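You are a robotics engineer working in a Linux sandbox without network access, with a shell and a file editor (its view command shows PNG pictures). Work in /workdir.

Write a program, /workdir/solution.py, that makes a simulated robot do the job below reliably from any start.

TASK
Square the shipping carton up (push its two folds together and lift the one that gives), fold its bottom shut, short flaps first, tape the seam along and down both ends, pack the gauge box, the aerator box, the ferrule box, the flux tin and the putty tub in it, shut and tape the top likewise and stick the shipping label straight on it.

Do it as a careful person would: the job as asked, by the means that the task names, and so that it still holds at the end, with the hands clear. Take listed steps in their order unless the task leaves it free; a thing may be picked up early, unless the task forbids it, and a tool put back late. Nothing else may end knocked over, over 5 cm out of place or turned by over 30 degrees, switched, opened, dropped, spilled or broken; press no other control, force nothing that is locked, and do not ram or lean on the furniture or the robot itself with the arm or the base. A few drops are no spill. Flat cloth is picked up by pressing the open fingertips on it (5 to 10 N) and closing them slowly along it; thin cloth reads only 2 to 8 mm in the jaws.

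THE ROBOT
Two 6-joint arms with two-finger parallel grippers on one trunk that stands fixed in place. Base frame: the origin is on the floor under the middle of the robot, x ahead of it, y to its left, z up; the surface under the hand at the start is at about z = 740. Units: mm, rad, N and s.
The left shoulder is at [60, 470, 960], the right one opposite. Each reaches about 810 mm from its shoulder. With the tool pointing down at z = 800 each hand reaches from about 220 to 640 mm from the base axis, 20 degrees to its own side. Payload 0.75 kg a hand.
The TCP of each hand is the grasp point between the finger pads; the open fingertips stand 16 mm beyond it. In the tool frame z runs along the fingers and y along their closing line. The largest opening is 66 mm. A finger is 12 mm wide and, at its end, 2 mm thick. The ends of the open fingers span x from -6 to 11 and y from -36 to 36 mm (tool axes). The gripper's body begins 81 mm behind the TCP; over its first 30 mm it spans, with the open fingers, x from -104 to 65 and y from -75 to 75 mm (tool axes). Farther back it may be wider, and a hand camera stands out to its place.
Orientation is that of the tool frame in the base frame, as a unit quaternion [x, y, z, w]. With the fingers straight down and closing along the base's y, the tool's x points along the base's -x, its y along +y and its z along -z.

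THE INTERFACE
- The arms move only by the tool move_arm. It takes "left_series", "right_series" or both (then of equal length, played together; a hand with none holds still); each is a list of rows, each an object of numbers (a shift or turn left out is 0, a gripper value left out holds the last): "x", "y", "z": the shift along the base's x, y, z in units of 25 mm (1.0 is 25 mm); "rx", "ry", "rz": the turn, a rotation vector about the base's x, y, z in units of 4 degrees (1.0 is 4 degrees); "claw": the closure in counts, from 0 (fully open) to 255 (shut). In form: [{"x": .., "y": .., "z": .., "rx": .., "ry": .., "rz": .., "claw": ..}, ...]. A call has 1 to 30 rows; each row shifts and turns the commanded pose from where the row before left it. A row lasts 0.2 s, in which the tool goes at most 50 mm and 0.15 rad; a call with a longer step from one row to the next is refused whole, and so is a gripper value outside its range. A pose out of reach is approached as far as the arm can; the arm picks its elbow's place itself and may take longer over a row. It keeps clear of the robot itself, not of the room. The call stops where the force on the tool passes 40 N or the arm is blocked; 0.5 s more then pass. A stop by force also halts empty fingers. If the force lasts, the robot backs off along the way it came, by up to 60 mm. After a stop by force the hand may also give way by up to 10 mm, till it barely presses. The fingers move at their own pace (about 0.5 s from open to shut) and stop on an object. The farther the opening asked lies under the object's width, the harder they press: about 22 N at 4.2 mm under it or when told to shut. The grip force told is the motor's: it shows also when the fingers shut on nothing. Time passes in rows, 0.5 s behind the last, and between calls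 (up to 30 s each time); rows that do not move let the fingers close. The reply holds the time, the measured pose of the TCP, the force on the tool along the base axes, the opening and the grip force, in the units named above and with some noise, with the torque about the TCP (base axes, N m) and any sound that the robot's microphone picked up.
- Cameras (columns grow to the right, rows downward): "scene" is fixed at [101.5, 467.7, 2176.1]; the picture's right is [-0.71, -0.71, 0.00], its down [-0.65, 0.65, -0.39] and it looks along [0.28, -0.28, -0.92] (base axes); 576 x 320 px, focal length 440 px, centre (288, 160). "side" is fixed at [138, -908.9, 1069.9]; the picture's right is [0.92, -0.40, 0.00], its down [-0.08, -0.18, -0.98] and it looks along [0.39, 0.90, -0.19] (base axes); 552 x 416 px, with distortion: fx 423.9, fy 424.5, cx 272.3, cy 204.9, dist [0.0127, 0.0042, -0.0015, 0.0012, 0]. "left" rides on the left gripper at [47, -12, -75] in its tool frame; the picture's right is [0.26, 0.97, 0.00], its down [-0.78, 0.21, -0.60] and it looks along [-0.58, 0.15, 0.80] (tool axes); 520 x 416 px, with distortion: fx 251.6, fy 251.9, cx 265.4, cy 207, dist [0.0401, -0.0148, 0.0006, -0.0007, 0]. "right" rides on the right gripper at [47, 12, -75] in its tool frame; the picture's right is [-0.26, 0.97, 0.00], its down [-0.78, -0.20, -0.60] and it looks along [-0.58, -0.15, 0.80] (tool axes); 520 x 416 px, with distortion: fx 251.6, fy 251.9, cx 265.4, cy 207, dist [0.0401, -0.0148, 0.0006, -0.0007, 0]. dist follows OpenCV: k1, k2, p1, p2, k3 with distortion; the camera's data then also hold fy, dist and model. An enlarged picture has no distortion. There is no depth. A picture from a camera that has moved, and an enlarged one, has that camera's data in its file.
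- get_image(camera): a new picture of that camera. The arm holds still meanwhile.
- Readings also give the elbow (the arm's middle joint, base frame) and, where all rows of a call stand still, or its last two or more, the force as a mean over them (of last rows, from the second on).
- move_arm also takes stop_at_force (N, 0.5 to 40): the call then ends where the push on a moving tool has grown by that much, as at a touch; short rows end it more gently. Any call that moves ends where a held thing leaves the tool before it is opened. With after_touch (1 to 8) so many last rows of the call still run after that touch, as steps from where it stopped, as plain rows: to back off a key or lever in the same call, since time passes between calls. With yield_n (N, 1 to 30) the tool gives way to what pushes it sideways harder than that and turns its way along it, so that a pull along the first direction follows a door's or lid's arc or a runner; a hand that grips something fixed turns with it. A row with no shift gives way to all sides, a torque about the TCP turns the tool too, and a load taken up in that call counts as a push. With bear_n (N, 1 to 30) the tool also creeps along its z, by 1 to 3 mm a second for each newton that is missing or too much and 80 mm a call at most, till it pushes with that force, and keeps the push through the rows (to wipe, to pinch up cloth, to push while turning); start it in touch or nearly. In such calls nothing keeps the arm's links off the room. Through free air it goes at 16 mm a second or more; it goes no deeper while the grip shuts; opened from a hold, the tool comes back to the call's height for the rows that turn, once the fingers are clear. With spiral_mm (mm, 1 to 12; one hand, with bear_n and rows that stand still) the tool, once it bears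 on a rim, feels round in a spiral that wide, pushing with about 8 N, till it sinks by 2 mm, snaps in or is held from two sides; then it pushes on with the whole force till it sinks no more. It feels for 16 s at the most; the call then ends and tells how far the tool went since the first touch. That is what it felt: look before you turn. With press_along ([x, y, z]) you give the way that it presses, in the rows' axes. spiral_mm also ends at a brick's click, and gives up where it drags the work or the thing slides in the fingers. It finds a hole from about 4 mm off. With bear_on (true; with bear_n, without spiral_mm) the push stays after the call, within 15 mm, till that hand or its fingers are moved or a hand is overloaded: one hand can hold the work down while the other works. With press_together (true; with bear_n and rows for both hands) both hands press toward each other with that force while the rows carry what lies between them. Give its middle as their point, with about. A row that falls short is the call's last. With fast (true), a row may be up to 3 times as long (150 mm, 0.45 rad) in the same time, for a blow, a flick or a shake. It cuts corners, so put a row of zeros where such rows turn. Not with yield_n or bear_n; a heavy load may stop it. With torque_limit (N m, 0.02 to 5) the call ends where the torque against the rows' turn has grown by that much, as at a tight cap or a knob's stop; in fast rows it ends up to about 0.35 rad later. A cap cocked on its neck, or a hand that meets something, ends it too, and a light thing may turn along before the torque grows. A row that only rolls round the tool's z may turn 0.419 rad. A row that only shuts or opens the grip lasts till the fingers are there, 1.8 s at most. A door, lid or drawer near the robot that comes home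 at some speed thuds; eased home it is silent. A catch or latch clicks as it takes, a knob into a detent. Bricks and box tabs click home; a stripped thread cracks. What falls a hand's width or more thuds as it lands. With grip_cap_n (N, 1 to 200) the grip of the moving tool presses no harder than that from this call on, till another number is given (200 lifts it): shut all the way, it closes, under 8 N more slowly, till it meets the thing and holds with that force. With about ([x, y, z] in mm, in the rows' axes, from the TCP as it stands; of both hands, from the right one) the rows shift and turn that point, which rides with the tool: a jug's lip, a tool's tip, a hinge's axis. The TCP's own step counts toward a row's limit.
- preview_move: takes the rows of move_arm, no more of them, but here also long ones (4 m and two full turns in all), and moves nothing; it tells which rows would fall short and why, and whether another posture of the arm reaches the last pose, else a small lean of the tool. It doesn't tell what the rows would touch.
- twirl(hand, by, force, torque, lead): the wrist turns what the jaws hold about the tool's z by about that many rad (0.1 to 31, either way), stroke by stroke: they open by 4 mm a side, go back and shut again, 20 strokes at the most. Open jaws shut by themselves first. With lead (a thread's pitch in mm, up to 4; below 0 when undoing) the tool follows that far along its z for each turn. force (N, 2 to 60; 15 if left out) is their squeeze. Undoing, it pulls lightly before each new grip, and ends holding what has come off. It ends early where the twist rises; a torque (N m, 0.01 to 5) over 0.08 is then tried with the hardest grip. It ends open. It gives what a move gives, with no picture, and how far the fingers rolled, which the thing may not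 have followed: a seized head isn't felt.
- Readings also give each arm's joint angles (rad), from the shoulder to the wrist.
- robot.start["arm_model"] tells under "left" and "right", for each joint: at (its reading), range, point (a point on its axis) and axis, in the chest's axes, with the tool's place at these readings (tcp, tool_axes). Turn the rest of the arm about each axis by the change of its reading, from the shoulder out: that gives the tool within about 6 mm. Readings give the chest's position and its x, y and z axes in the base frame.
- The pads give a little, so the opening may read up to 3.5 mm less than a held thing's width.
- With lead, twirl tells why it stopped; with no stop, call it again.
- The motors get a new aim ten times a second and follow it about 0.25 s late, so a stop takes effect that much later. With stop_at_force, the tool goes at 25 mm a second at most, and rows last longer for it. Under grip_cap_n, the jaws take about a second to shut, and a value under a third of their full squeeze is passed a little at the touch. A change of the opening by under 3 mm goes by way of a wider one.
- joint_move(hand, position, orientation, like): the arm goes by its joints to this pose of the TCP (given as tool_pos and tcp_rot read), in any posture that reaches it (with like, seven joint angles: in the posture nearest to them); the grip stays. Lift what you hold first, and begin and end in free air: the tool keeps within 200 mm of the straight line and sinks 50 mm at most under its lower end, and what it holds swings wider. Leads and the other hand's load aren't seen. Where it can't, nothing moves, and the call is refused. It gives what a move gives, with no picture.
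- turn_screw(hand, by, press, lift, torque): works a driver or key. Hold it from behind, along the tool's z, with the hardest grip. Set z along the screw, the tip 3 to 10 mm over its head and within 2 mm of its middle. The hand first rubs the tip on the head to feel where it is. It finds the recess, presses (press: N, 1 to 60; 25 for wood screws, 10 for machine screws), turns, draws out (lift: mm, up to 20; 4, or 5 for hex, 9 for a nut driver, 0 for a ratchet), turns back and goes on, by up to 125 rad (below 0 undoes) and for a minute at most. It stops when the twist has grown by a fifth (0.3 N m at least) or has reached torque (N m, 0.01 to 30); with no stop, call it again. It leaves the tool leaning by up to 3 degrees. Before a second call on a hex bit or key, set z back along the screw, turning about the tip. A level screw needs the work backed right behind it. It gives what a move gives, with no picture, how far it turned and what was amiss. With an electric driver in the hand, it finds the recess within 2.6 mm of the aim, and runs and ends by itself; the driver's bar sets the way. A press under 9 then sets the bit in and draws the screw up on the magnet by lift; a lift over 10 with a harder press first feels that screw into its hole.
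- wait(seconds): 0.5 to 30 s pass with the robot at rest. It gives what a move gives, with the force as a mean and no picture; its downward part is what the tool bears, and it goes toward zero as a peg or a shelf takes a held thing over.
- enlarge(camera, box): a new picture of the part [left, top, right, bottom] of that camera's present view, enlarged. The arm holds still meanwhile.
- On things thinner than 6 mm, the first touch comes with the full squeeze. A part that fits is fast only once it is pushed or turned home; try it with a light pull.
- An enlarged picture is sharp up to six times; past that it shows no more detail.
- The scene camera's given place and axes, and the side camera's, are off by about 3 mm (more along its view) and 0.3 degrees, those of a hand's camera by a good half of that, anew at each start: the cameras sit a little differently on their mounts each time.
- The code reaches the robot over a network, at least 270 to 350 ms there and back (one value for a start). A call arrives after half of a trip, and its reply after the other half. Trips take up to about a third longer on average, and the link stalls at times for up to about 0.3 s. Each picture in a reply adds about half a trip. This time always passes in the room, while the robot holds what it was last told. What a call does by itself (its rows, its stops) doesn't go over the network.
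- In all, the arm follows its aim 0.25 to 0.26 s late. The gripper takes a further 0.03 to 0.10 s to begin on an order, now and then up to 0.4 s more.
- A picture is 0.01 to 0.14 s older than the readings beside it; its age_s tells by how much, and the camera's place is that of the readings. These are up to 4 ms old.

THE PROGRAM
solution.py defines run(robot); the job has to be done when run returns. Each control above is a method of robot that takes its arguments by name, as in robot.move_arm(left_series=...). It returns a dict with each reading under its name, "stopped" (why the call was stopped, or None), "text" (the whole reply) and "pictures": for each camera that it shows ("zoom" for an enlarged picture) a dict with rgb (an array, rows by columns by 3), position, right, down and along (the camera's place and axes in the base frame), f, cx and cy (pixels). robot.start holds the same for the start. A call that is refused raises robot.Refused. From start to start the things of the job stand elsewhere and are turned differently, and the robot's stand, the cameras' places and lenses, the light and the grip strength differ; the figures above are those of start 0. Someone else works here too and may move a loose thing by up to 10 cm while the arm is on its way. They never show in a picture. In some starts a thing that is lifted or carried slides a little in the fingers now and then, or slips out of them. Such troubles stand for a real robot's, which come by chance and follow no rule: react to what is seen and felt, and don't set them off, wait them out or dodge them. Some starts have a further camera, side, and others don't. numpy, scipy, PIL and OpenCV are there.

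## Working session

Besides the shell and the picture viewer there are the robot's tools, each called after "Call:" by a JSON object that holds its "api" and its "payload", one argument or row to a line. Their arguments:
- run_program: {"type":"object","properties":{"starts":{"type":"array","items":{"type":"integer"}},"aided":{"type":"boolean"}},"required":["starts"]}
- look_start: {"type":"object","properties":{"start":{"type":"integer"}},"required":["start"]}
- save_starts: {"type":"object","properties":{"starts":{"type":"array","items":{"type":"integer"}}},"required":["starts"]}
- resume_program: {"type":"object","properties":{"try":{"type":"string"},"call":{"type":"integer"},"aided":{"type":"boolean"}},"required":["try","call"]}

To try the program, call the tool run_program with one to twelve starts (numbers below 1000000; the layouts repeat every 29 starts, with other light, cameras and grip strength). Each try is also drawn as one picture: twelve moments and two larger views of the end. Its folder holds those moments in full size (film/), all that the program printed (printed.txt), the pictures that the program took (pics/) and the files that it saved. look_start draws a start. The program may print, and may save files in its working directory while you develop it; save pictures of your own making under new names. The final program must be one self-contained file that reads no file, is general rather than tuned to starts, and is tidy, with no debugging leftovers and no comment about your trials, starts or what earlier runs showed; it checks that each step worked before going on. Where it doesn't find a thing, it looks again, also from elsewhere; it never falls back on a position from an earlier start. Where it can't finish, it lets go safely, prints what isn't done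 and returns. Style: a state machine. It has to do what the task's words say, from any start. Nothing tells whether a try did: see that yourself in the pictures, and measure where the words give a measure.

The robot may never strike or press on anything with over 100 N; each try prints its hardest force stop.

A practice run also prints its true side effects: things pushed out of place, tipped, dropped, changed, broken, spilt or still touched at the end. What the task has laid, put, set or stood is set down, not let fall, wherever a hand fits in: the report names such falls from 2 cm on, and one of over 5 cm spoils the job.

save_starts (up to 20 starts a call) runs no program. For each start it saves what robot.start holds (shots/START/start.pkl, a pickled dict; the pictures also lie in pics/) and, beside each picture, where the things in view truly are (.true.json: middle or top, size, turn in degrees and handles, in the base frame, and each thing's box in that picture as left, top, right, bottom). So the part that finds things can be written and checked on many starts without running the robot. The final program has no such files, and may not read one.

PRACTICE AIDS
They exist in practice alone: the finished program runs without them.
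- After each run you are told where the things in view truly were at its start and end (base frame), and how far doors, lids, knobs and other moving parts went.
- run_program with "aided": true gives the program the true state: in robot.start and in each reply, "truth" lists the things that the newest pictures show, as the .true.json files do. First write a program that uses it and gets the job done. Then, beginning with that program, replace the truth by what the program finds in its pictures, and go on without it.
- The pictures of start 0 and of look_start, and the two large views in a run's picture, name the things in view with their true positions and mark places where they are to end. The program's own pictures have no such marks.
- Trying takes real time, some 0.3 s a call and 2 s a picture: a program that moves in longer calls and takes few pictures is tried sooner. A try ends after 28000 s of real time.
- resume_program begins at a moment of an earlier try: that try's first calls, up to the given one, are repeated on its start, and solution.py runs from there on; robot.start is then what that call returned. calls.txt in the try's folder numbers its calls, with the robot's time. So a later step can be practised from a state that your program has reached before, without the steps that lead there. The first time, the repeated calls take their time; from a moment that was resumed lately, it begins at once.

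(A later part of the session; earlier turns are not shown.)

```bash
cd /workdir; cat fin/h_square.py
```

```text
# ---------------------------------------------------------------- squaring the carton up

STANDING_PLACE = Frame(vec(380, -30, TABLE), -90)
FOLDING_PLACE = Frame(vec(405, -95, TABLE), -28)


def pinch(h, centre, axes, skew, bend, along, slant, roll, back=0, gap=None):
    """The fingers on a short bottom flap, which they bend outward; axes: along the carton, to its top, across it."""
    a, t, w = axes.T
    b, out = a * cos(skew) + w * sin(skew), (w * cos(skew) - a * sin(skew)) * SIGN[h]
    hinge = centre - SIGN[h] * LONG / 2 * a + BOARD / 2 * out + along * b - SHORT_WALL / 2 * t
    R = aim((t * cos(bend[1]) - out * sin(bend[1])) * cos(slant) - b * sin(slant), x=-b * roll)
    return Pose(hinge + 62 * (out * sin(bend[0]) - t * cos(bend[0])) - back * R[:, 2], R, ZERO, gap)


class Squaring:
    """Opens the flat carton between the hands, bends its corners till it stays square and stands it bottom up."""

    AJAR, OVERBEND = 20, 135   # the angle that it rests at once opened, and the one that it is then bent to

    def __init__(self, rig, eye):
        self.rig, self.eye, self.carton = rig, eye, eye.things['carton']
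        self.force = 11

    def stop(self, at, dip, j=0, out=0, up=0, push=ZERO):
        """The shut left hand against the fold that stays down."""
        return touch(at.at(-LONG / 2 - 2 - out, j, 2 + up), aim(at.u * cos(dip) - Z * sin(dip), x=at.v), (2.5, 0, 16), push, 0)

    def fork(self, at, dip, j=0, out=0, up=0, push=ZERO, opened=2):
        """The edges of the open right fingers against the fold that gives."""
        toward = lambda a: at.u * cos(a) + Z * sin(a)
        fold = at.at(LONG / 2 + out, j, 4 + up) + SHORT * toward(opened)
        return touch(fold - 7 * toward(dip + 19), aim(-toward(dip), x=at.u), (-4, 0, 16), push, OPEN)

    def lifting(self, at, opened, force=1.0, **more):
        """The fork on the fold's arc: slanted under it at first, then steep, so that it pushes toward the other fold."""
        diagonal = unit(at.u * (LONG + SHORT * cos(opened)) + Z * SHORT * sin(opened))
        return self.fork(at, np.interp(opened, (25, 50), (58, 72)), opened=opened,
                         push=-force * np.interp(opened, (14, 50), (self.force, 6)) * diagonal, **more)

    def cradle(self, at, opened, roll, force=1.0, back=0):
        """The right fingertips on both sides of the raised fold. Near square they press down, so that the table holds the carton."""
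        dip = np.interp(opened, (90, 140), (45, 62))
        gap = min(28 / (sin(dip) + cos(dip) / math.tan(math.radians(max(opened, dip)))) + np.interp(opened, (65, 86), (0, 12)), 60)
        way, across = at.u * cos(dip) + Z * sin(dip), Z * cos(dip) - at.u * sin(dip)
        upper = at.at(LONG / 2 + SHORT * cos(opened) - 25, 0, 2 * BOARD + SHORT * sin(opened))
        along, down = (np.interp(opened, (25, 60, 84, 100, 135), k) for k in ((11, 8, 6, 3, 0), (2, 4, 20, 16, 10)))
        return touch(upper - gap / 2 * across + back * way, aim(-way, x=roll * at.v), (2.5, 0, 16),
                     -force * (along * at.u + down * Z), OPEN if back else gap)

    def clamps(self, h, at, goal):
        """Ways for a hand to get at its fold and to go with it."""
        hand = self.stop if h == LEFT else functools.partial(self.fork, opened=max(self.carton.x[3] - 2, 2))
        for dip, j in itertools.product((75, 62, 50, 86), (0, -45, 45, -90)):
            yield [hand(at, dip, j, 6, 90), hand(at, dip, j, 9, 12), hand(at, dip, j, 9),
                   *(hand(k, dip, j, push=4 * SIGN[h] * k.u - 1.5 * Z) for k in (at, Frame(at.toward(goal, 0.3).origin, at.yaw), goal)),
                   hand(goal, dip, j, 10, 3), hand(goal, dip, j, 10, 90)]

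    def lane(self):
        """The room that the left hand needs beside the flat carton."""
        return self.carton.frame().box((-LONG / 2 - 20, 0, 20), (70, 70, 60))

    def arc(self, first, last):
        return np.linspace(first, last, 2 + int(abs(last - first) / 11))

    def stops(self, at):
        return [self.stop(at, 50, out=out, up=up) for out, up in ((45, 200), (10, 90), (10, 15))]

    def lifts(self, at):
        return [self.lifting(at, 2, 0, out=14, up=up) for up in (90, 20, 0)] + [self.lifting(at, a) for a in self.arc(14, 76)]

    def cradles(self, at, opened, roll):
        ready = self.cradle(at, opened, roll, 0, 45)
        return [shifted(ready, 50 * Z), ready] + [self.cradle(at, a, roll) for a in self.arc(opened, self.OVERBEND)]

    def suits(self, at, spare=2):
        """Whether there is room at a place to open the carton, and the hands can do all that it takes."""
        mark = lambda h, plan: self.rig.rate(h, plan, ('carton', 'table'))[0]
        rim = at.origin + np.array([[i, j, 8] for i in range(-125, 301, 25) for j in (-137, -68, 0, 68, 137)]) @ rot(Z, at.yaw).T
        return (min(distance(rim, box).min() for box in self.rig.obstacles(('carton', 'table', 'trunk'))) > spare
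                and mark(LEFT, [*self.stops(at), self.stop(at, 50, out=10)]) > spare / 200 - 0.03
                and mark(RIGHT, self.lifts(at)) > spare / 200 - 0.03
                and max(mark(RIGHT, self.cradles(at, self.AJAR, roll)) for roll in (1, -1)) > spare / 200 - 0.03)

    def site(self):
        """The nearest to the best place for opening the carton and standing it up that has room for it."""
        now = self.carton.frame()
        cost = lambda at: abs(at.origin[0] - 480) + 0.3 * abs(at.origin[1] + 40) + 3 * abs(at.yaw + 90) - 25 * (at is now)
        sites = [Frame(vec(x, y, TABLE), yaw) for x in range(495, 400, -15) for y in range(-70, 111, 30)
                 for yaw in (-90, -97, -83, -104, -76)]
        for at in sorted([now] + sites, key=cost):
            if self.suits(at, 4 if at is now else 10) and self.tipping(at, 92)[0] > 0:
                return at
        if self.suits(now):
            return now
        raise Trouble('there is no room to open the carton')

    def slide(self, goal):
        """Takes the flat carton to a place between the two hands."""
        rig, at = self.rig, self.carton.frame()
        plans = {}
        for h in SIDES:
            ways = list(self.clamps(h, at, goal))
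            plans[h] = ways[rig.enter(h, *ways, but=('carton', 'table'), bias=0.004)]
        part = lambda i, k: {h: plan[i:k] for h, plan in plans.items()}
        self.eye.confirm()
        rig.move(part(1, 2), step=20)
        rig.settle(*SIDES)
        rig.move(part(2, 4), step=6, still=1)
        rig.move(part(4, 6), step=12, turn=3, still=1)
        self.carton.x[:3] = *goal.origin[:2], goal.yaw
        self.eye.enter_up('carton')
        rig.move(part(6, 8), step=15)

    def brace(self, at, ready):
        """Brings the right hand to a pose and stands the left just outside its fold; tells where that will stop the carton."""
        rig = self.rig
        rig.enter(LEFT, self.stops(at)[1:])
        self.eye.confirm()
        rig.move({LEFT: self.stops(at)[-1], RIGHT: ready}, step=20)
        rig.settle(*SIDES)
        rig.go(LEFT, self.stop(at, 50, out=9, push=-9 * Z), self.stop(at, 50, out=9, push=7 * at.u - 18 * Z), step=7, still=1)
        return Frame(at.at(-7, 0), at.yaw)

    def expect(self, at, opened):
        self.carton.become(lying_carton, (*at.origin[:2], at.yaw, opened), (20, 20, 5, 12), others=(85, 55, 25, 2))
        self.eye.enter_up('carton')

    def open(self):
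        """Pushes the folds together and lifts the one that gives."""
        rig, at = self.rig, self.carton.frame()
        plan = self.lifts(at)
        rig.enter(RIGHT, plan)
        home = self.brace(at, plan[1])
        rig.go(RIGHT, plan[2], self.lifting(home, 2, 0.2), step=5, still=1)
        rig.go(RIGHT, self.lifting(home, 10, 0.3), self.lifting(home, 12), step=4, still=2)
        self.force = min(self.force + 3, 17)
        rig.go(RIGHT, *self.lifts(home)[3:], step=10, must=False)
        rig.wait(10)
        self.expect(home, self.AJAR)
        rig.move({RIGHT: [self.lifting(home, a, 0) for a in self.arc(65, 22)], LEFT: self.stop(at, 50, out=9, push=-4 * Z)}, step=12)
        rig.move({RIGHT: [self.lifting(home, 22, 0, out=30, up=up) for up in (10, 90)], LEFT: self.stops(at)[:0:-1]}, step=25)

    def bend(self):
        """Pushes the opened carton far past square, since its creases give a third of that back."""
        rig, at, opened = self.rig, self.carton.frame(), self.AJAR if self.carton.x[3] < 28 else self.carton.x[3]
        roll = (1, -1)[rig.enter(RIGHT, *(self.cradles(at, opened, roll) for roll in (1, -1)), but=('carton',))]
        ready, home, braced = self.cradle(at, opened, roll, 0, 45), at, opened < 76
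        cradle = lambda a, *more: self.cradle(home, a, roll, *more)

        def let_back(first, last):
            rig.nudge(RIGHT, max(0, -8 - rig.arm[RIGHT].miss()[2]) * Z)
            rig.go(RIGHT, *(cradle(a, 0) for a in self.arc(first, last)), cradle(last - 5, 0, 45),
                   shifted(cradle(last - 5, 0, 45), 40 * Z), step=15)

        if braced:
            home = self.brace(at, ready)
        else:
            self.eye.confirm()
            rig.go(RIGHT, ready, step=20)
            rig.settle(RIGHT)
        rig.go(RIGHT, self.cradle(at, opened, roll, 0, -2), step=8, still=1)
        rig.grip({RIGHT: cradle(opened).gap})
        self.expect(home, 87)
        rig.go(RIGHT, *map(cradle, self.arc(opened, max(opened, 86))), step=8, still=1)
        if rig.arm[RIGHT].miss() @ at.u < -22:
            let_back(70, 28)
            raise Trouble('the carton does not open')
        away = [self.stop(at, 50, out=24, up=20), self.stop(at, 50, out=42, up=60), self.stops(at)[0]]
        rig.move({RIGHT: [cradle(95), cradle(100)], **({LEFT: away} if braced else {})}, step=14)
        if rig.arm[RIGHT].miss()[2] > 14:
            raise Trouble('the carton has slipped from under the fingers')
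        rig.go(RIGHT, *map(cradle, self.arc(108, self.OVERBEND)), step=10, still=1)
        rig.wait(12)
        let_back(self.OVERBEND - 8, 85)

    def turned(self, h, start, k, hold, lift=15, **more):
        """A hand's pose when the carton is at k on its way from lying to standing."""
        at, opened = start
        skew = opened + (90 - opened) * k
        axes = rot(Z, wrap(STANDING_PLACE.yaw - at.yaw) * k) @ rot(at.u, -90 * k) @ rot(Z, at.yaw)
        height = lift + (FLAP + LONG_WALL / 2) * sin(90 * k) + (BOARD + SHORT / 2 * sin(skew)) * cos(90 * k)
        centre = at.at(SHORT / 2 * cos(opened), 0) * (1 - k) + STANDING_PLACE.origin * k + height * Z
        return pinch(h, centre, axes, skew, more.pop('bend', [15 + 5 * k * SIGN[h]] * 2), 25, *hold, **more)

    def tipping(self, at, opened):
        """The mark of the best way to stand the carton up, where it lies or after shifting it, and each hand's poses for that."""
        def plan(h, via, hold):
            first = lambda back: self.turned(h, (at, opened), 0, hold, lift=0, bend=(0, 12), back=back, gap=56)
            return ([first(70), first(45), first(0), self.turned(h, (at, opened), 0, hold, lift=0, bend=(6, 12), gap=0),
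                     self.turned(h, (at, opened), 0, hold)]
                    + [self.turned(h, (via, opened), k, hold) for k in (0, 0.15, 0.3, 0.5, 0.7, 0.85, 1)]
                    + [self.turned(h, (via, opened), 1, hold, lift=-2)])

        best = -9, None
        for via in (at, Frame(at.origin, -90), Frame(vec(455, -40, TABLE), -90)):
            found = {}
            for h in SIDES:
                plans = [plan(h, via, hold) for hold in itertools.product((5, 15, 10, 0, 20, 25, 30, 40), (1, -1))]
                found[h] = max(((self.rig.rate(h, poses, ('carton',))[0], poses) for poses in plans), key=lambda entry: entry[0])
            best = max(best, (min(found[h][0] for h in SIDES), {h: found[h][1] for h in SIDES}), key=lambda entry: entry[0])
            if best[0] > 0.08:
                break
        return best

    def stand(self):
        """Takes the lying carton by its short bottom flaps, tips it up and sets it down."""
        rig, plans = self.rig, self.tipping(self.carton.frame(), self.carton.x[3])[1]
        part = lambda i, k: {h: plans[h][i:k] for h in SIDES}
        for h in SIDES:
            rig.enter(h, plans[h], but=('carton',))
        self.eye.confirm()
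        rig.move(part(1, 2), step=20)
        rig.settle(*SIDES)
        rig.move(part(2, 3), step=10, still=1)
        rig.move(part(3, 4), step=3, still=3)
        if not all(rig.holds(h, BOARD) for h in SIDES):
            raise Trouble('the fingers missed a flap')
        for h in SIDES:
            rig.arm[h].weight = 0.7
        rig.see_through(part(4, -1), step=15, turn=5)
        self.carton.become(standing_carton(RIM_ON_FLAPS), (*STANDING_PLACE.origin[:2], STANDING_PLACE.yaw, 88, -5, -5, 0, 0),
                           (20, 20, 6, 8, 6, 6, 3, 3))
        self.release(part(-1, None))

    def release(self, poses):
        rig = self.rig
        for h in SIDES:
            rig.arm[h].weight = 0.0
        rig.move(poses, step=5, still=1)
        rig.grip(dict.fromkeys(SIDES, 45))
        self.eye.enter_up('carton')
        rig.move({h: shifted(rig.arm[h].goal, -55 * rig.arm[h].goal.R[:, 2])._replace(gap=None) for h in SIDES},
                 step=15, must=False)

    def place(self):
        """Takes the standing carton by its short flaps to the place for folding, and squares it on the way."""
        rig, (at, skew), holds = self.rig, (self.carton.frame(), self.carton.x[3]), {}

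        def pose(h, k, hold, lift=0, bend=1.0, skewed=None, **more):
            frame, lean_out = at.toward(FOLDING_PLACE, k), hold[0] * (0.7 + 0.3 * k)
            return pinch(h, frame.at(0, 0, FLAP + LONG_WALL / 2 + lift), np.column_stack([frame.u, -Z, frame.v]),
                         skew + (90 - skew) * k if skewed is None else skewed, (lean_out * bend, lean_out), 0, *hold[1:], **more)

        def plan(h, hold):
            return [pose(h, 0, hold, bend=0.3, back=back, gap=OPEN) for back in (75, 45, 0)] + [pose(h, k, hold, 12) for k in (0, 0.5, 1)]

        for h in SIDES:
            options = list(itertools.product((15, 5, 22), (-10, -20, 0), (1, -1)))
            holds[h] = options[rig.enter(h, *(plan(h, hold) for hold in options), but=('carton',), bias=0.002)]
        part = lambda i, k: {h: plan(h, holds[h])[i:k] for h in SIDES}
        self.eye.confirm()
        rig.move(part(1, 2), step=20)
        rig.settle(*SIDES)
        rig.move(part(2, 3), step=10)
        rig.grip(dict.fromkeys(SIDES, 0))
        if not all(rig.holds(h, BOARD) for h in SIDES):
            raise Trouble('the fingers missed a flap')
        for h in SIDES:
            rig.arm[h].weight = 0.3
        rig.see_through(part(3, 6), step=12, turn=4)
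        rig.settle(*SIDES, rounds=1)
        self.carton.x[:4] = *FOLDING_PLACE.origin[:2], FOLDING_PLACE.yaw, 88
        self.release({h: pose(h, 1, holds[h], -2) for h in SIDES})
```

```bash
cd /workdir; cat fin/c_rig.py
```

```text
# ---------------------------------------------------------------- moving the arms

LAG = np.radians([0.3, 0.6, 0.5, 0.22, 0.18, 0.28])   # by which friction keeps each joint behind its aim
STIFFNESS = vec(70, 220, 220, 35, 65, 12) * 1000      # N mm / rad
SAG = (3.6, 4.0, 5.0)                                 # weight of upper arm, forearm and hand that the motors leave
OPEN = 66.0


class Arm:
    """One arm: what it reads, how far that is off, and what it was last told."""

    def __init__(self, side, reply):
        self.side = side
        self.error = np.zeros(9)   # of the joints' readings (degrees) and of the shoulder's place
        self.let_go()
        self.read(reply)
        self.restart(sag=1)
        self.lapsed = False

    def let_go(self):
        self.point, self.weight, self.held = TIP, 0.0, ()

    def read(self, reply):
        h = self.side
        self.joints = np.array(reply[h + '_joint angles'], float)[[0, 1, 3, 4, 5, 6]]
        self.reading = Pose(np.array(reply[h + '_tool_pos'], float),
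                            Rotation.from_quat(reply[h + '_tcp_rot']).as_matrix())
        self.width = reply[h + '_gripper_width']

    def correct(self, pose, joints, error=None):
        """The true pose of something that rides on the hand, from the pose read for it."""
        error = self.error if error is None else error
        p0, R0 = forward(self.side, joints)[:2]
        p1, R1 = forward(self.side, joints + np.radians(error[:6]))[:2]
        D = R1 @ R0.T
        return Pose(p1 + error[6:] + D @ (pose.p - p0), D @ pose.R)

    def recalibrate(self, error):
        self.q = self.q + np.radians(error - self.error)[:6]
        self.error = error
        self.goal = self.pose_in(self.q)

    def pose_in(self, q):
        p, R = forward(self.side, q)[:2]
        return Pose(p + self.error[6:], R)

    def pose(self):
        return self.correct(self.reading, self.joints)

    def miss(self):
        """From where the tool's working point is to where it should be."""
        now = self.pose()
        return self.goal.p - now.p + (self.goal.R - now.R) @ self.point

    def laden(self):
        return bool(self.held or self.weight)

    def restart(self, keep_aim=False, sag=0.7, push=ZERO):
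        """Reckons the commanded pose from where the arm has sagged to; the next call puts the arm back on its aim."""
        self.lapsed, self.play, self.q = True, np.zeros(6), self.joints + np.radians(self.error[:6])
        if not keep_aim:
            self.goal, self.trim = self.pose(), np.zeros(3)
        self.told = blend(self.reading, self.command(self.pose()._replace(push=push)), sag)
        if not self.laden():
            self.gap = self.width

    def reckon(self):
        """A free hand that rests far from its aim shows that a stop has left the commanded pose elsewhere than thought."""
        now = self.pose()
        self.told = Pose(self.told.p + now.p - self.goal.p, now.R @ self.goal.R.T @ self.told.R)

    def balls(self, q=None):
        return arm_balls(self.side, self.q if q is None else q, self.gap, self.held)

    def command(self, pose):
        """The pose to ask for so that the soft arm gets to this one and pushes as wanted."""
        q = posture_near(self.side, Pose(pose.p + self.trim - self.error[6:], pose.R), self.q)
        self.play = np.clip(self.play + (q - self.q) / math.radians(0.4), -1, 1)
        self.q = q
        p, R, axes, joints = forward(self.side, q)
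        torque = np.cross(axes, p + R @ self.point - joints) @ pose.push
        loads = [((joints[1] + joints[2]) / 2, SAG[0], 2), ((joints[2] + joints[3]) / 2, SAG[1], 3),
                 (joints[3] + 90 * R[:, 2], SAG[2], 6), (p + R @ self.point / 2, self.weight, 6)]
        for centre, weight, n in loads:
            torque[:n] += np.cross(axes[:n], centre - joints[:n])[:, 2] * weight
        return Pose(*forward(self.side, q - np.radians(self.error[:6]) + LAG * self.play + torque / STIFFNESS)[:2])

    def row(self, pose):
        """The next row of move_arm on the way to a pose."""
        want = self.command(pose)
        shift, turn = want.p - self.told.p, turn_between(self.told.R, want.R)
        shift *= min(1, 49 / (norm(shift) + 1e-9))
        turn *= min(1, 0.148 / (norm(turn) + 1e-9))
        self.told, self.goal, self.lapsed = Pose(self.told.p + shift, spin(turn) @ self.told.R), pose, False
        steps = zip(('x', 'y', 'z', 'rx', 'ry', 'rz'), [*shift / 25, *np.degrees(turn) / 4])
        row = {name: float(step) for name, step in steps if abs(step) > 1e-6}
        if pose.gap is not None and abs(pose.gap - self.gap) > 3:
            row['claw'], self.gap = claw(pose.gap), pose.gap
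        return row


def claw(gap):
    return round(255 * (1 - min(max(gap, 0), OPEN) / OPEN))


class Rig:
    """Both arms and the cameras; `room` holds the boxes that free moves keep away from."""

    def __init__(self, robot):
        self.robot = robot
        self.arm = {h: Arm(h, robot.start) for h in SIDES}
        self.room = {'trunk': [TRUNK], 'table': [upright((600, 0, TABLE - 200), 0, (800, 1500, 400))]}
        self.heard = []

    def call(self, name, **arguments):
        reply = getattr(self.robot, name)(**arguments)
        for arm in self.arm.values():
            if arm.side + '_tool_pos' in reply:
                arm.read(reply)
        self.heard += [line[7:] for line in reply['text'].split('\n') if line.startswith('heard')]
        return reply

    def play(self, series, patience=4):
        """Plays a pose a row, and goes on after harmless stops; says why it was cut short, if it was."""
        while True:
            count = len(next(iter(series.values())))
            if not count:
                return None
            moving = set(series)
            series = {**{h: [arm.goal] * count for h, arm in self.arm.items() if arm.lapsed}, **series}
            reply = self.call('move_arm', **{h + '_series': list(map(self.arm[h].row, series[h][:30])) for h in series})
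            why = reply['stopped'] or next((line for line in reply['text'].split('\n') if 'out of reach' in line), None)
            done = 30
            if why:
                blamed = [h for h in SIDES if h + ' hand' in why] or SIDES
                short = re.search(r'short by ([\d.]+) mm', why)
                harmless = (float(short[1]) < 25 if short else 'left the tool' in why
                            and not any(self.arm[h].laden() for h in blamed))
                for h in SIDES if reply['stopped'] else series:
                    arm, keep_aim = self.arm[h], harmless and patience > 0 or h not in (*moving, *blamed)
                    if reply['stopped']:
                        arm.restart(keep_aim)
                    else:
                        arm.restart(keep_aim, 1, arm.goal.push if keep_aim else ZERO)
                if not harmless or patience == 0:
                    return why
                done, patience = min(int(re.search(r'row (\d+)', why)[1]), count - 1) or 1, patience - 1
            series = {h: series[h][done:] for h in moving}

    def move(self, paths, step=35, turn=7, still=0, must=True, patience=4):
        """Leads each hand through its poses, the two in step, by at most step mm and turn degrees a row."""
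        paths = {h: [path] if isinstance(path, Pose) else path for h, path in paths.items()}
        series = {h: [self.arm[h].goal._replace(gap=self.arm[h].gap)] for h in paths}
        for i in range(max(map(len, paths.values()))):
            legs = {h: (series[h][-1], path[min(i, len(path) - 1)]) for h, path in paths.items()}
            n = max(1, *(math.ceil(max((norm(b.p - a.p) + 1.5 * norm(b.push - a.push)) / step, angle(a.R, b.R) / turn))
                         for a, b in legs.values()))
            for h, (a, b) in legs.items():
                change = 0 if b.gap is None else b.gap - a.gap
                stages = max(1, int(abs(change) / 5))
                series[h] += [blend(a, b, k / n, self.arm[h].point)._replace(gap=a.gap + change * (k * stages // n) / stages)
                              for k in range(1, n + 1)]
        why = self.play({h: poses[1:] + poses[-1:] * still for h, poses in series.items()}, patience)
        if why and must:
            raise Trouble('a move was cut short: ' + why[:90])
        return not why

    def go(self, h, *poses, **pace):
        return self.move({h: list(poses)}, **pace)

    def shift(self, h, by, **pace):
        return self.go(h, shifted(self.arm[h].goal, by), **pace)

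    def settle(self, *hands, rounds=2):
        """Takes out what the free hands are still off their aim, but for the part that is likely to be friction."""
        for limit in [2] + [4] * (rounds - 1) + [7]:
            off = {h: (self.arm[h].miss(), self.arm[h].trim) for h in hands if norm(self.arm[h].miss()) > limit}
            if not off:
                return
            for h, (miss, _) in off.items():
                self.nudge(h, miss - 0.35 * np.clip(miss, -4, 4))
            self.move({h: self.arm[h].goal for h in off}, still=1)
            for h, (miss, trim) in off.items():
                if norm(self.arm[h].miss()) > max(8, 0.8 * norm(miss)):   # it has met something
                    self.arm[h].trim, hands = trim, [k for k in hands if k != h]

    def nudge(self, h, by):
        trim = self.arm[h].trim + by
        self.arm[h].trim = trim * min(1, 30 / (norm(trim) + 1e-9))

    def follow(self, paths, limit=math.inf, **pace):
        """Like move, but makes up after each pose for what the work has held the hands back by, up to a limit."""
        before = {h: self.arm[h].trim for h in paths}
        for i in range(max(map(len, paths.values()))):
            poses = {h: path[min(i, len(path) - 1)] for h, path in paths.items()}
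            if not self.move(poses, must=False, **pace):
                self.move(poses, **pace)
            for h in paths:
                if norm(self.arm[h].miss()) > limit:
                    raise Trouble(f'something holds the {h} hand back')
                self.nudge(h, 0.6 * self.arm[h].miss())
        for h in paths:
            self.arm[h].trim = before[h]

    def see_through(self, paths, **pace):
        """Like move, for a load that must not be left in mid-air: after a stop it goes on from the nearest pose."""
        for _ in range(3):
            if self.move(paths, must=False, **pace):
                return
            h = next(iter(paths))
            now = self.arm[h].goal
            i = np.argmin([norm(pose.p - now.p) + 2 * angle(pose.R, now.R) for pose in paths[h]])
            paths = {h: path[min(i + 1, len(path) - 1):] for h, path in paths.items()}

    def back_off(self):
        """Takes the pressure off and draws the hands away; only a thing that one hand holds stays in it."""
        ways = {}
        for h, arm in self.arm.items():
            arm.goal, arm.trim, arm.lapsed = arm.pose(), np.zeros(3), True
            if not arm.held:
                arm.let_go()
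            if clearance(arm.balls(), self.obstacles(('trunk',))) < 40:
                back = ZERO if arm.held else -45 * arm.goal.R[:, 2]
                ways[h] = [shifted(arm.goal, back), shifted(arm.goal, back + 70 * Z + 20 * unit(shoulder(h) - arm.goal.p))]
        pinching = {h: min(arm.width + 25, OPEN) for h, arm in self.arm.items() if not arm.held and 1.5 < arm.width < 30}
        if pinching:
            self.grip(pinching)
        if ways:
            self.move(ways, step=15, must=False)

    def grip(self, gaps):
        """Opens or shuts resting hands; a gap of zero grips hard."""
        for h in gaps:
            self.arm[h].gap = math.inf
        self.play({h: [self.arm[h].goal._replace(gap=gap)] * 3 for h, gap in gaps.items()})

    def holds(self, h, width, leeway=6):
        return max(width - leeway, 1) < self.arm[h].width < min(width + leeway, OPEN - 3)

    def clasp(self, h, width, leeway=6):
        """Shuts a hand; tells whether something of that width is in it."""
        self.grip({h: 0})
        return self.holds(h, width, leeway)

    def wait(self, seconds):
        self.call('wait', seconds=seconds)

    def obstacles(self, but=()):
        return [box for name, boxes in self.room.items() if name not in but for box in boxes]

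    def rate(self, h, poses, but=None, squeeze=0):
        """The best posture to begin the poses in, and a mark for them that is above zero if they can be done."""
        best = None
        for q in postures(h, poses[0]):
            way = trace(h, poses, q)
            mark = min(ease(way), 0.3)
            if but is not None and mark > 0:
                gap = OPEN if poses[0].gap is None else poses[0].gap
                balls = np.vstack([arm_balls(h, k, gap, self.arm[h].held) for k in way])
                mark = min(mark, (clearance(balls, self.obstacles(but)) + squeeze) / 60)
            mark *= 1 - (0.03 * np.abs(q - self.arm[h].q).sum() + 0.4 * (q[4] < 0)) * np.sign(mark)
            if best is None or mark > best[0]:
                best = mark, q
        return best

    def enter(self, h, *plans, but=None, bias=0.0):
        """Goes through free air to the first pose of the best plan, and tells which that is."""
        marks = [self.rate(h, plan, but) for plan in plans]
        i = max(range(len(plans)), key=lambda k: marks[k][0] - bias * k)
        if marks[i][0] < -0.08:
            raise Trouble(f'the {h} arm has no good way to do the next move')
        self.travel(h, marks[i][1], plans[i][0].gap)
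        return i

    def routes(self, h, q):
        """Lists of postures from the present one to q, the shorter ones first."""
        def raised(k, by):
            p, R = forward(h, k)[:2]
            inward = unit(level(shoulder(h) - p, 0))
            for back in (0, 40, 80, 120):
                high = posture_near(h, Pose(p + by * Z + back * inward, R), k)
                if high[2] > 0.5 and np.abs(high - k).max() < 1.2 and (np.clip(high, Q_MIN, Q_MAX) == high).all():
                    return high
            return k - vec(0, by / 450, 0, 0, 0, 0)

        now = self.arm[h].q
        yield [now, q]
        for a, b in sorted(itertools.product((0, 70, 150, 250), repeat=2), key=sum)[1:]:
            yield [now, raised(now, a), raised(q, b), q]
        for a, yaw in itertools.product((70, 150), ((now[0] + q[0]) / 2, 0.2)):
            start, end = raised(now, a), raised(q, a)
            yield [now, start, vec(yaw, -0.6, 1.9, *start[3:]), vec(yaw, -0.6, 1.9, *end[3:]), end, q]

    def travel(self, h, q, gap=None):
        """Takes the arm to a posture by a way that keeps clear of the room and of the other arm."""
        arm, other, boxes = self.arm[h], self.arm[OTHER[h]].balls(), self.obstacles()
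        ends = [clearance(arm.balls(k), boxes, other) for k in (arm.q, q)]
        best = None
        for route in self.routes(h, q):
            way = [k for a, b in zip(route, route[1:]) for k in between(a, b)]
            room = [clearance(arm.balls(k), boxes, other) - min(25, ends[0] + 4 * i, ends[1] + 4 * (len(way) - 1 - i))
                    for i, k in enumerate(way)]
            if best is None or min(room, default=0) > best[0]:
                best = min(room, default=0), way
            if best[0] > -3:
                break
        if best[0] < -20:
            raise Trouble(f'no free way for the {h} arm')
        arm.trim = np.zeros(3)
        for bent_up, way in itertools.groupby(best[1] or [q], key=lambda k: k[4] > 0):
            way = list(way)
            if bent_up != (arm.q[4] > 0):
                self.jump(h, way[0])
            if (not self.go(h, *map(arm.pose_in, way), step=48, turn=8.4, must=False, patience=0)
                    or np.abs(arm.joints - way[-1]).max() > 0.5):
                self.jump(h, way[-1])
        if norm(arm.miss()) > 8:
            arm.reckon()
        if gap is not None and abs(gap - arm.gap) > 3:
            self.grip({h: gap})

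    def jump(self, h, q):
        """Lets the robot itself find the way to a posture."""
        arm = self.arm[h]
        arm.q, pose = q, arm.pose_in(q)
        want = arm.command(pose)
        try:
            reply = self.call('joint_move', hand=h, position=want.p.tolist(), like=np.insert(q, 2, 0).tolist(),
                              orientation=Rotation.from_matrix(want.R).as_quat().tolist())
        except self.robot.Refused as refusal:
            arm.q = arm.joints + np.radians(arm.error[:6])
            raise Trouble(f'the {h} arm cannot get there: {refusal}')
        arm.told, arm.goal, arm.lapsed = want, pose, False
        if reply['stopped']:
            for each in self.arm.values():
                each.restart(each is not arm)
            raise Trouble('a move was cut short: ' + reply['stopped'][:90])
```

```bash
cd /workdir; cat fin/y_job.py; cat fin/dev.py; cat exp/full.py
```

```text
# ---------------------------------------------------------------- the job

class Job:
    """Each state looks at how things stand, does its part and names the next state."""

    STEPS = ('squaring the carton up', 'folding its bottom', 'taping its bottom', 'packing the five items',
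             'folding its top', 'taping its top', 'sticking the label on')
    VISITS = {'clear': 10, 'slide': 9, 'square': 10, 'pack': 20, 'fold': 9, 'carry': 8, 'take_gun': 10, 'tape': 8, 'stow_gun': 10, 'inspect': 8}

    def __init__(self, robot):
        self.rig = rig = Rig(robot)
        self.eye = eye = Eye(rig)
        self.carton = eye.things['carton']
        self.packing, self.squaring, self.folding = Packing(rig, eye), Squaring(rig, eye), Folding(rig, eye)
        self.carrying, self.taping, self.labelling = Carrying(rig, eye), Taping(rig, eye), Labelling(rig, eye)
        self.rim, self.calibrated = RIM_ON_FLAPS, set()
        self.done, self.strokes = set(), 0

    def locate(self, over=0.0):
        """The middle of the standing carton's rim, seen with the free hands out of the way."""
        self.eye.rest(*(h for h in SIDES if not self.rig.arm[h].held))
        self.eye.find('carton')
        return self.carton.frame(self.rim + over)

    def tick(self, bottom, top=None):
        self.done.add(self.STEPS[bottom if top is None or self.rim == RIM_ON_FLAPS else top])

    def survey(self):
        rig, eye = self.rig, self.eye
        rig.room['unseen'] = [upright((600, 0, TABLE), 0, (700, 1300, 200))]
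        eye.rest(*SIDES)
        del rig.room['unseen']
        for names, middle, reach in ((('signboard', 'gun', 'carton', 'label'), (500, 0), 700), (ITEMS, (480, 200), 330)):
            picture = eye.look(SCENE, np.array([[*middle, TABLE]]), reach)
            for name in names:
                eye.spot(name, picture, 330)
        for name, thing in eye.things.items():
            if thing.found:
                eye.glance(name, SCENE, 30)
        return 'calibrate'

    def calibrate(self):
        for h in SIDES:
            if h not in self.calibrated:
                self.eye.calibrate(h)
                self.calibrated.add(h)
        for name, thing in self.eye.things.items():
            if not thing.found:
                self.eye.find(name)
        return 'clear'

    def clear(self):
        self.eye.find('carton')
        self.packing.clear(self.squaring.lane())
        return 'slide'

    def slide(self):
        self.eye.rest(*SIDES)
        at, site = self.eye.find('carton'), self.squaring.site()
        if site.apart(at) < 5:
            return 'square'
        self.squaring.slide(site)
        return 'slide'

    def square(self):
        at = self.eye.find('carton')
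        if self.carton.x[3] < 50 and not self.squaring.suits(at, -4):
            return 'clear'
        if self.carton.x[3] < 15:
            self.squaring.open()
        elif self.carton.x[3] < 80:
            self.squaring.bend()
        else:
            return 'stand'
        return 'square'

    def stand(self):
        if self.carton.shape is lying_carton:
            self.eye.find('carton')
            self.squaring.stand()
        return 'place'

    def place(self):
        try:
            at = self.locate()
        except Trouble:
            self.squaring.expect(STANDING_PLACE, 88)
            return 'square'
        if at.apart(FOLDING_PLACE) < 25:
            self.tick(0)
            return 'fold'
        self.squaring.place()
        return 'place'

    def fold(self):
        top = self.locate()
        if top.apart(FOLDING_PLACE) > 45:
            return 'place' if self.rim == RIM_ON_FLAPS and not self.folding.begun else 'carry'
        if not self.folding.covered and (self.folding.begun or self.carton.x[6:].max() > 3):
            self.folding.splay(top, 30 + 1.5 * min(max(*self.carton.x[6:], 0), 25))
            top = self.locate()
        if self.folding.covered:
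            self.folding.both_longs(top)
        elif self.rim == RIM_ON_FLAPS:
            self.folding.bottom(top, self.locate)
        else:
            self.folding.top(top)
        self.tick(1, 4)
        self.strokes = 0
        return 'take_gun'

    def take_gun(self):
        if not self.taping.has_gun():
            self.eye.rest(*SIDES)
            self.taping.take()
        return 'tape'

    def tape(self):
        if not self.taping.has_gun():
            return 'take_gun'
        top = self.locate(BOARD / 2)
        self.taping.measure()
        self.taping.hold(top)
        self.strokes += 1
        self.taping.stroke(top)
        return 'stow_gun'

    def stow_gun(self):
        if not self.taping.has_gun():
            self.taping.take()
        self.taping.put_back()
        return 'inspect'

    def inspect(self):
        self.folding.expect(0, 90, 90, 90, 90)
        share, ends = self.taping.inspect(self.locate(BOARD / 2))
        if share > 0.85 and min(ends, default=40) >= 30:
            self.tick(2, 5)
        elif self.strokes < 3:
            return 'take_gun'
        return 'turn' if self.rim == RIM_ON_FLAPS else 'take_label'

    def turn(self):
        if self.rim == RIM_ON_FLAPS:
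            self.locate()
            self.carrying.turn_over()
            self.rim = RIM_ON_BOTTOM
        return 'splay'

    def splay(self):
        top = self.locate()
        if top.apart(PACKING_PLACE) > 45:
            self.carrying.carry(PACKING_PLACE, self.rim - 40)
        elif self.carton.x[6:].max() > -40:
            self.folding.splay(top, 98)
        else:
            return 'pack'
        return 'splay'

    def pack(self):
        if len(self.packing.packed) == len(ITEMS):
            self.tick(3)
            return 'carry'
        self.packing.pack(self.packing.next_item())
        return 'pack'

    def carry(self):
        if self.locate().apart(FOLDING_PLACE) < 30:
            return 'fold'
        self.carrying.carry(FOLDING_PLACE, self.rim - 40)
        return 'carry'

    def take_label(self):
        if not self.rig.arm[RIGHT].held:
            self.labelling.take(self.locate(BOARD / 2))
        return 'lay_label'

    def lay_label(self):
        if self.rig.arm[RIGHT].held:
            self.labelling.lay(self.locate(BOARD / 2))
        return 'rub_label'

    def rub_label(self):
        self.labelling.rub(self.carton.frame(self.rim + BOARD / 2))
        askew = self.labelling.askew(self.locate(BOARD / 2))
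        if askew is not None and abs(askew) < 8:
            self.tick(6)
        return None

    def attempt(self, action):
        """What an action gives; or, where it runs into trouble, that trouble."""
        try:
            return action()
        except (Trouble, self.rig.robot.Refused) as trouble:
            return Trouble(trouble)

    def recover(self):
        """Writes off what has left the fingers and draws the hands back."""
        self.taping.has_gun()
        for h in SIDES:
            self.packing.has(h)
        self.rig.back_off()

    def withdraw(self):
        """Sets down whatever the hands still hold and takes them clear."""
        self.attempt(self.packing.empty_hands)
        if self.taping.has_gun():
            self.attempt(self.taping.put_back)
        elif self.rig.arm[RIGHT].held and RIGHT not in self.packing.holding:
            self.attempt(self.labelling.put_back)
        self.attempt(lambda: self.eye.rest(*SIDES))

    def run(self, state='survey'):
        visits = Counter()
        while state and visits[state] < self.VISITS.get(state, 6):
            visits[state] += 1
            outcome = self.attempt(getattr(self, state))
            if isinstance(outcome, Trouble):
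                print(f'{state}: {outcome}')
                self.attempt(self.recover)
            else:
                state = outcome
        self.withdraw()
        for step in self.STEPS:
            if step not in self.done:
                print('Not done:', step)

# ---------------------------------------------------------------- DEV
import pickle, traceback, sys, types, time
_m = sys.modules['_sol'] = types.ModuleType('_sol')
class Made:
    def __init__(s, name, *a): s.name, s.a = name, a
    def __call__(s, x): return FACT[s.name](*s.a)(x)
FACT = {'standing_carton': standing_carton, 'solid': solid, 'lying_item': lying_item}
def standing_carton(*a): return Made('standing_carton', *a)
def solid(*a): return Made('solid', *a)
def lying_item(*a): return Made('lying_item', *a)
np.set_printoptions(suppress=True, linewidth=200, precision=2)
TRUTH = {}; COUNT = [0]; MARKS = {}; CAMS = {}
_call = Rig.call
def call(self, name, **k):
    COUNT[0] += 1; r = _call(self, name, **k)
    for t in r.get('truth') or []: TRUTH[t['name']] = t
    if name == 'get_image': CAMS[k['camera']] = r['pictures'][k['camera']]
    s = f"== {COUNT[0]} {name} " + (str(len(next(iter(k.values())))) + ' ' + ''.join(h[0] for h in k) if name == 'move_arm' else k.get('camera', ''))
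    if 'left_tool_pos' in r:
        s += f" t{r['t']}"
        for h, a in self.arm.items():
            if h + '_series' in k or k.get('hand') == h: s += f"\n   {h[0]} p{(a.pose().p + a.pose().R @ a.point).round()} miss{a.miss().round()} r{angle(a.pose().R, a.goal.R):.0f} trim{a.trim.round()} F{np.round(r[h + '_contact_force'])} push{a.goal.push.round()} w{a.width} q{a.joints}"
        s += ''.join('\n   !! ' + l[:200] for l in r['text'].split('\n') if l.startswith(('heard', 'stopped')) or 'reach' in l or 'body' in l)
    open('log.txt', 'a').write(s + '\n'); return r
Rig.call = call
def flaps():
    ab = lambda k: ''.join(w[0] for w in k.split()[2:4])
    return ' '.join(f"{ab(k)}={t['now']:.0f}" for k, t in sorted(TRUTH.items()) if 'now' in t and abs(t['now']) > .9 and ab(k) not in ('bw', 'rw')) + ' ' + str([TRUTH.get('shipping carton', {}).get(k) for k in ('centre', 'yaw', 'tilt')])
def note(*a): open('log.txt', 'a').write('## ' + ' '.join(map(str, a)) + '\n')
def peek(rig, P, w=200, cam='side'):
    if not HAS_SIDE[0]: cam = 'scene'; w = w * .7
    if cam not in CAMS: rig.call('get_image', camera=cam)
    c = CAMS[cam]; H, W = c['rgb'].shape[:2]; d = P - np.array(c['position']); x = c['cx'] + c['f'] * (d @ c['right']) / (d @ c['along']); y = c['cy'] + c['f'] * (d @ c['down']) / (d @ c['along']); hh = w * H / W
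    x = min(max(x - w / 2, 0), W - w); y = min(max(y - hh / 2, 0), H - hh); rig.call('enlarge', camera=cam, box=[float(x), float(y), float(x + w), float(y + hh)]); open('log.txt', 'a').write('## ' + flaps() + '\n')
RESUMED = False; HAS_SIDE = [False]
def register():
    for n, c in list(globals().items()):
        if isinstance(c, (type, types.FunctionType)) and c.__name__ == n and c.__module__ in (__name__, Rig.__module__, Pose.__module__, None, 'builtins') and n != 'register': c.__module__ = '_sol'; setattr(_m, n, c)
def mark(name, job):
    rig = job.rig; rig.wait(.5); robot, rig.robot = rig.robot, None
    for p in job.eye.lens.values(): p.rgb = p.rgb[:1, :1]
    MARKS[f'{name}@{COUNT[0]}'] = pickle.dumps((job, COUNT[0], TRUTH)); rig.robot = robot; pickle.dump(MARKS, open('marks.pkl', 'wb')); open('log.txt', 'a').write(f'## MARK {name}@{COUNT[0]}\n')
def resume(robot):
    import glob, re
    global RESUMED
    if 't' not in robot.start or robot.start['t'] < 1: return Job(robot), 'survey'
    for run, n in re.findall(r'(\S+) (\d+)', open('/workdir/resume.txt').read()):
        f = f'/workdir/runs/{run}/log.txt'; m = re.search(r'wait +t([\d.]+)\n## MARK (\w+@' + n + ')\n', open(f).read())
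        job, n, T = pickle.loads(pickle.load(open(f.replace('log.txt', 'marks.pkl'), 'rb'))[m[2]])
        FOUND.append((max(norm(a.reading.p - robot.start[h + '_tool_pos']) for h, a in job.rig.arm.items()) + .05 * abs(float(m[1]) - robot.start['t']), f, m[2], job, n, T))
    off, f, name, job, COUNT[0], T = min(FOUND, key=lambda e: e[0]); TRUTH.update(T); job.rig.robot = robot; RESUMED = True; note('resumed', f[14:-8], name, round(off, 1))
    for a in job.rig.arm.values(): a.read(robot.start); a.lapsed = getattr(a, 'lapsed', False)
    return job, name.split('@')[0]
FOUND = []; TRACE = {}; STATE = ['']
_move = Rig.move
def move(self, paths, *a, **k):
    try: return _move(self, paths, *a, **k)
    finally:
        t = TRACE.get(STATE[0])
        if t and (len(t) < 3 or any(norm(self.arm[h].goal.push) > 0 for h in paths)): peek(self, vec(*t[0]), t[1])
Rig.move = move
def watch(*states):
    for name in states:
        def step(self, f=getattr(Job, name), name=name):
            HAS_SIDE[0] = 'side' in self.eye.lens; mark(name, self); STATE[0] = name; t0 = time.process_time()
            try: r = f(self)
            except (Trouble, self.rig.robot.Refused) as e: note('TROUBLE', name, e, flaps()); peek(self.rig, level(self.carton.x, 830), 330); raise
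            except Exception as e: note('TROUBLE', name, 'CRASH', traceback.format_exc().replace('\n', ' | ')[-600:]); raise Trouble('crash ' + repr(e))
            note(name, '>', r, f'cpu{time.process_time() - t0:.0f}m{__import__("resource").getrusage(0).ru_maxrss >> 10}', time.strftime('%H:%M'), self.carton.x.round().astype(int).tolist(), flaps()); return r
        setattr(Job, name, step)
_spot = Eye.spot
def spot(self, name, picture, reach, anew=False):
    r = _spot(self, name, picture, reach, anew); t = TRUTH.get({'carton': 'shipping carton', 'label': 'shipping label'}.get(name, name), {})
    open('log.txt', 'a').write(f"## spot {name} {r} {self.things[name].x.round(1)} true {t.get('centre')} {t.get('yaw')} {flaps().split('[')[0] if name == 'carton' else ''}\n"); return r
Eye.spot = spot
_match = Eye.match
_fit = fit
def fit(*a, **k):
    r = _fit(*a, **k); open('log.txt', 'a').write(f"## fit {r.x.round(1)} match {r.match:.2f} seen {r.seen:.2f}\n"); return r
_roll = Taping.roll
def roll(self, top, steps):
    out = []
    for s in steps:
        n = len(self.rig.heard); _roll(self, top, [s]); p = self.arm.pose(); out.append(' '.join(map(str, [*(top.of(p.p + p.R @ self.arm.point) * vec(-1, 1, 1)).round().astype(int), ''.join(w.strip()[0] for w in ','.join(self.rig.heard[n:]).split(',') if w).replace('s', 'SNAP')])))
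    note('ROLL', '; '.join(out))
Taping.roll = roll
def told(cls, name):
    def wrapped(self, *a, f=getattr(cls, name), **k):
        r = f(self, *a, **k); note('RESULT', name, r if name != 'held_gun' else (r[0].round(), np.degrees(turn_between(a[0], r[1])).round()), TRUTH.get('shipping label') if name == 'askew' else ''); return r
    setattr(cls, name, wrapped)
told(Taping, 'inspect'); told(Labelling, 'askew'); told(Eye, 'held_gun')
register()
watch('survey','calibrate','clear','slide','square','stand','place','fold','take_gun','tape','stow_gun','inspect','turn','splay','pack','carry','take_label','lay_label','rub_label')
def run(robot):
    job, state = resume(robot)
    job.run(state)
```

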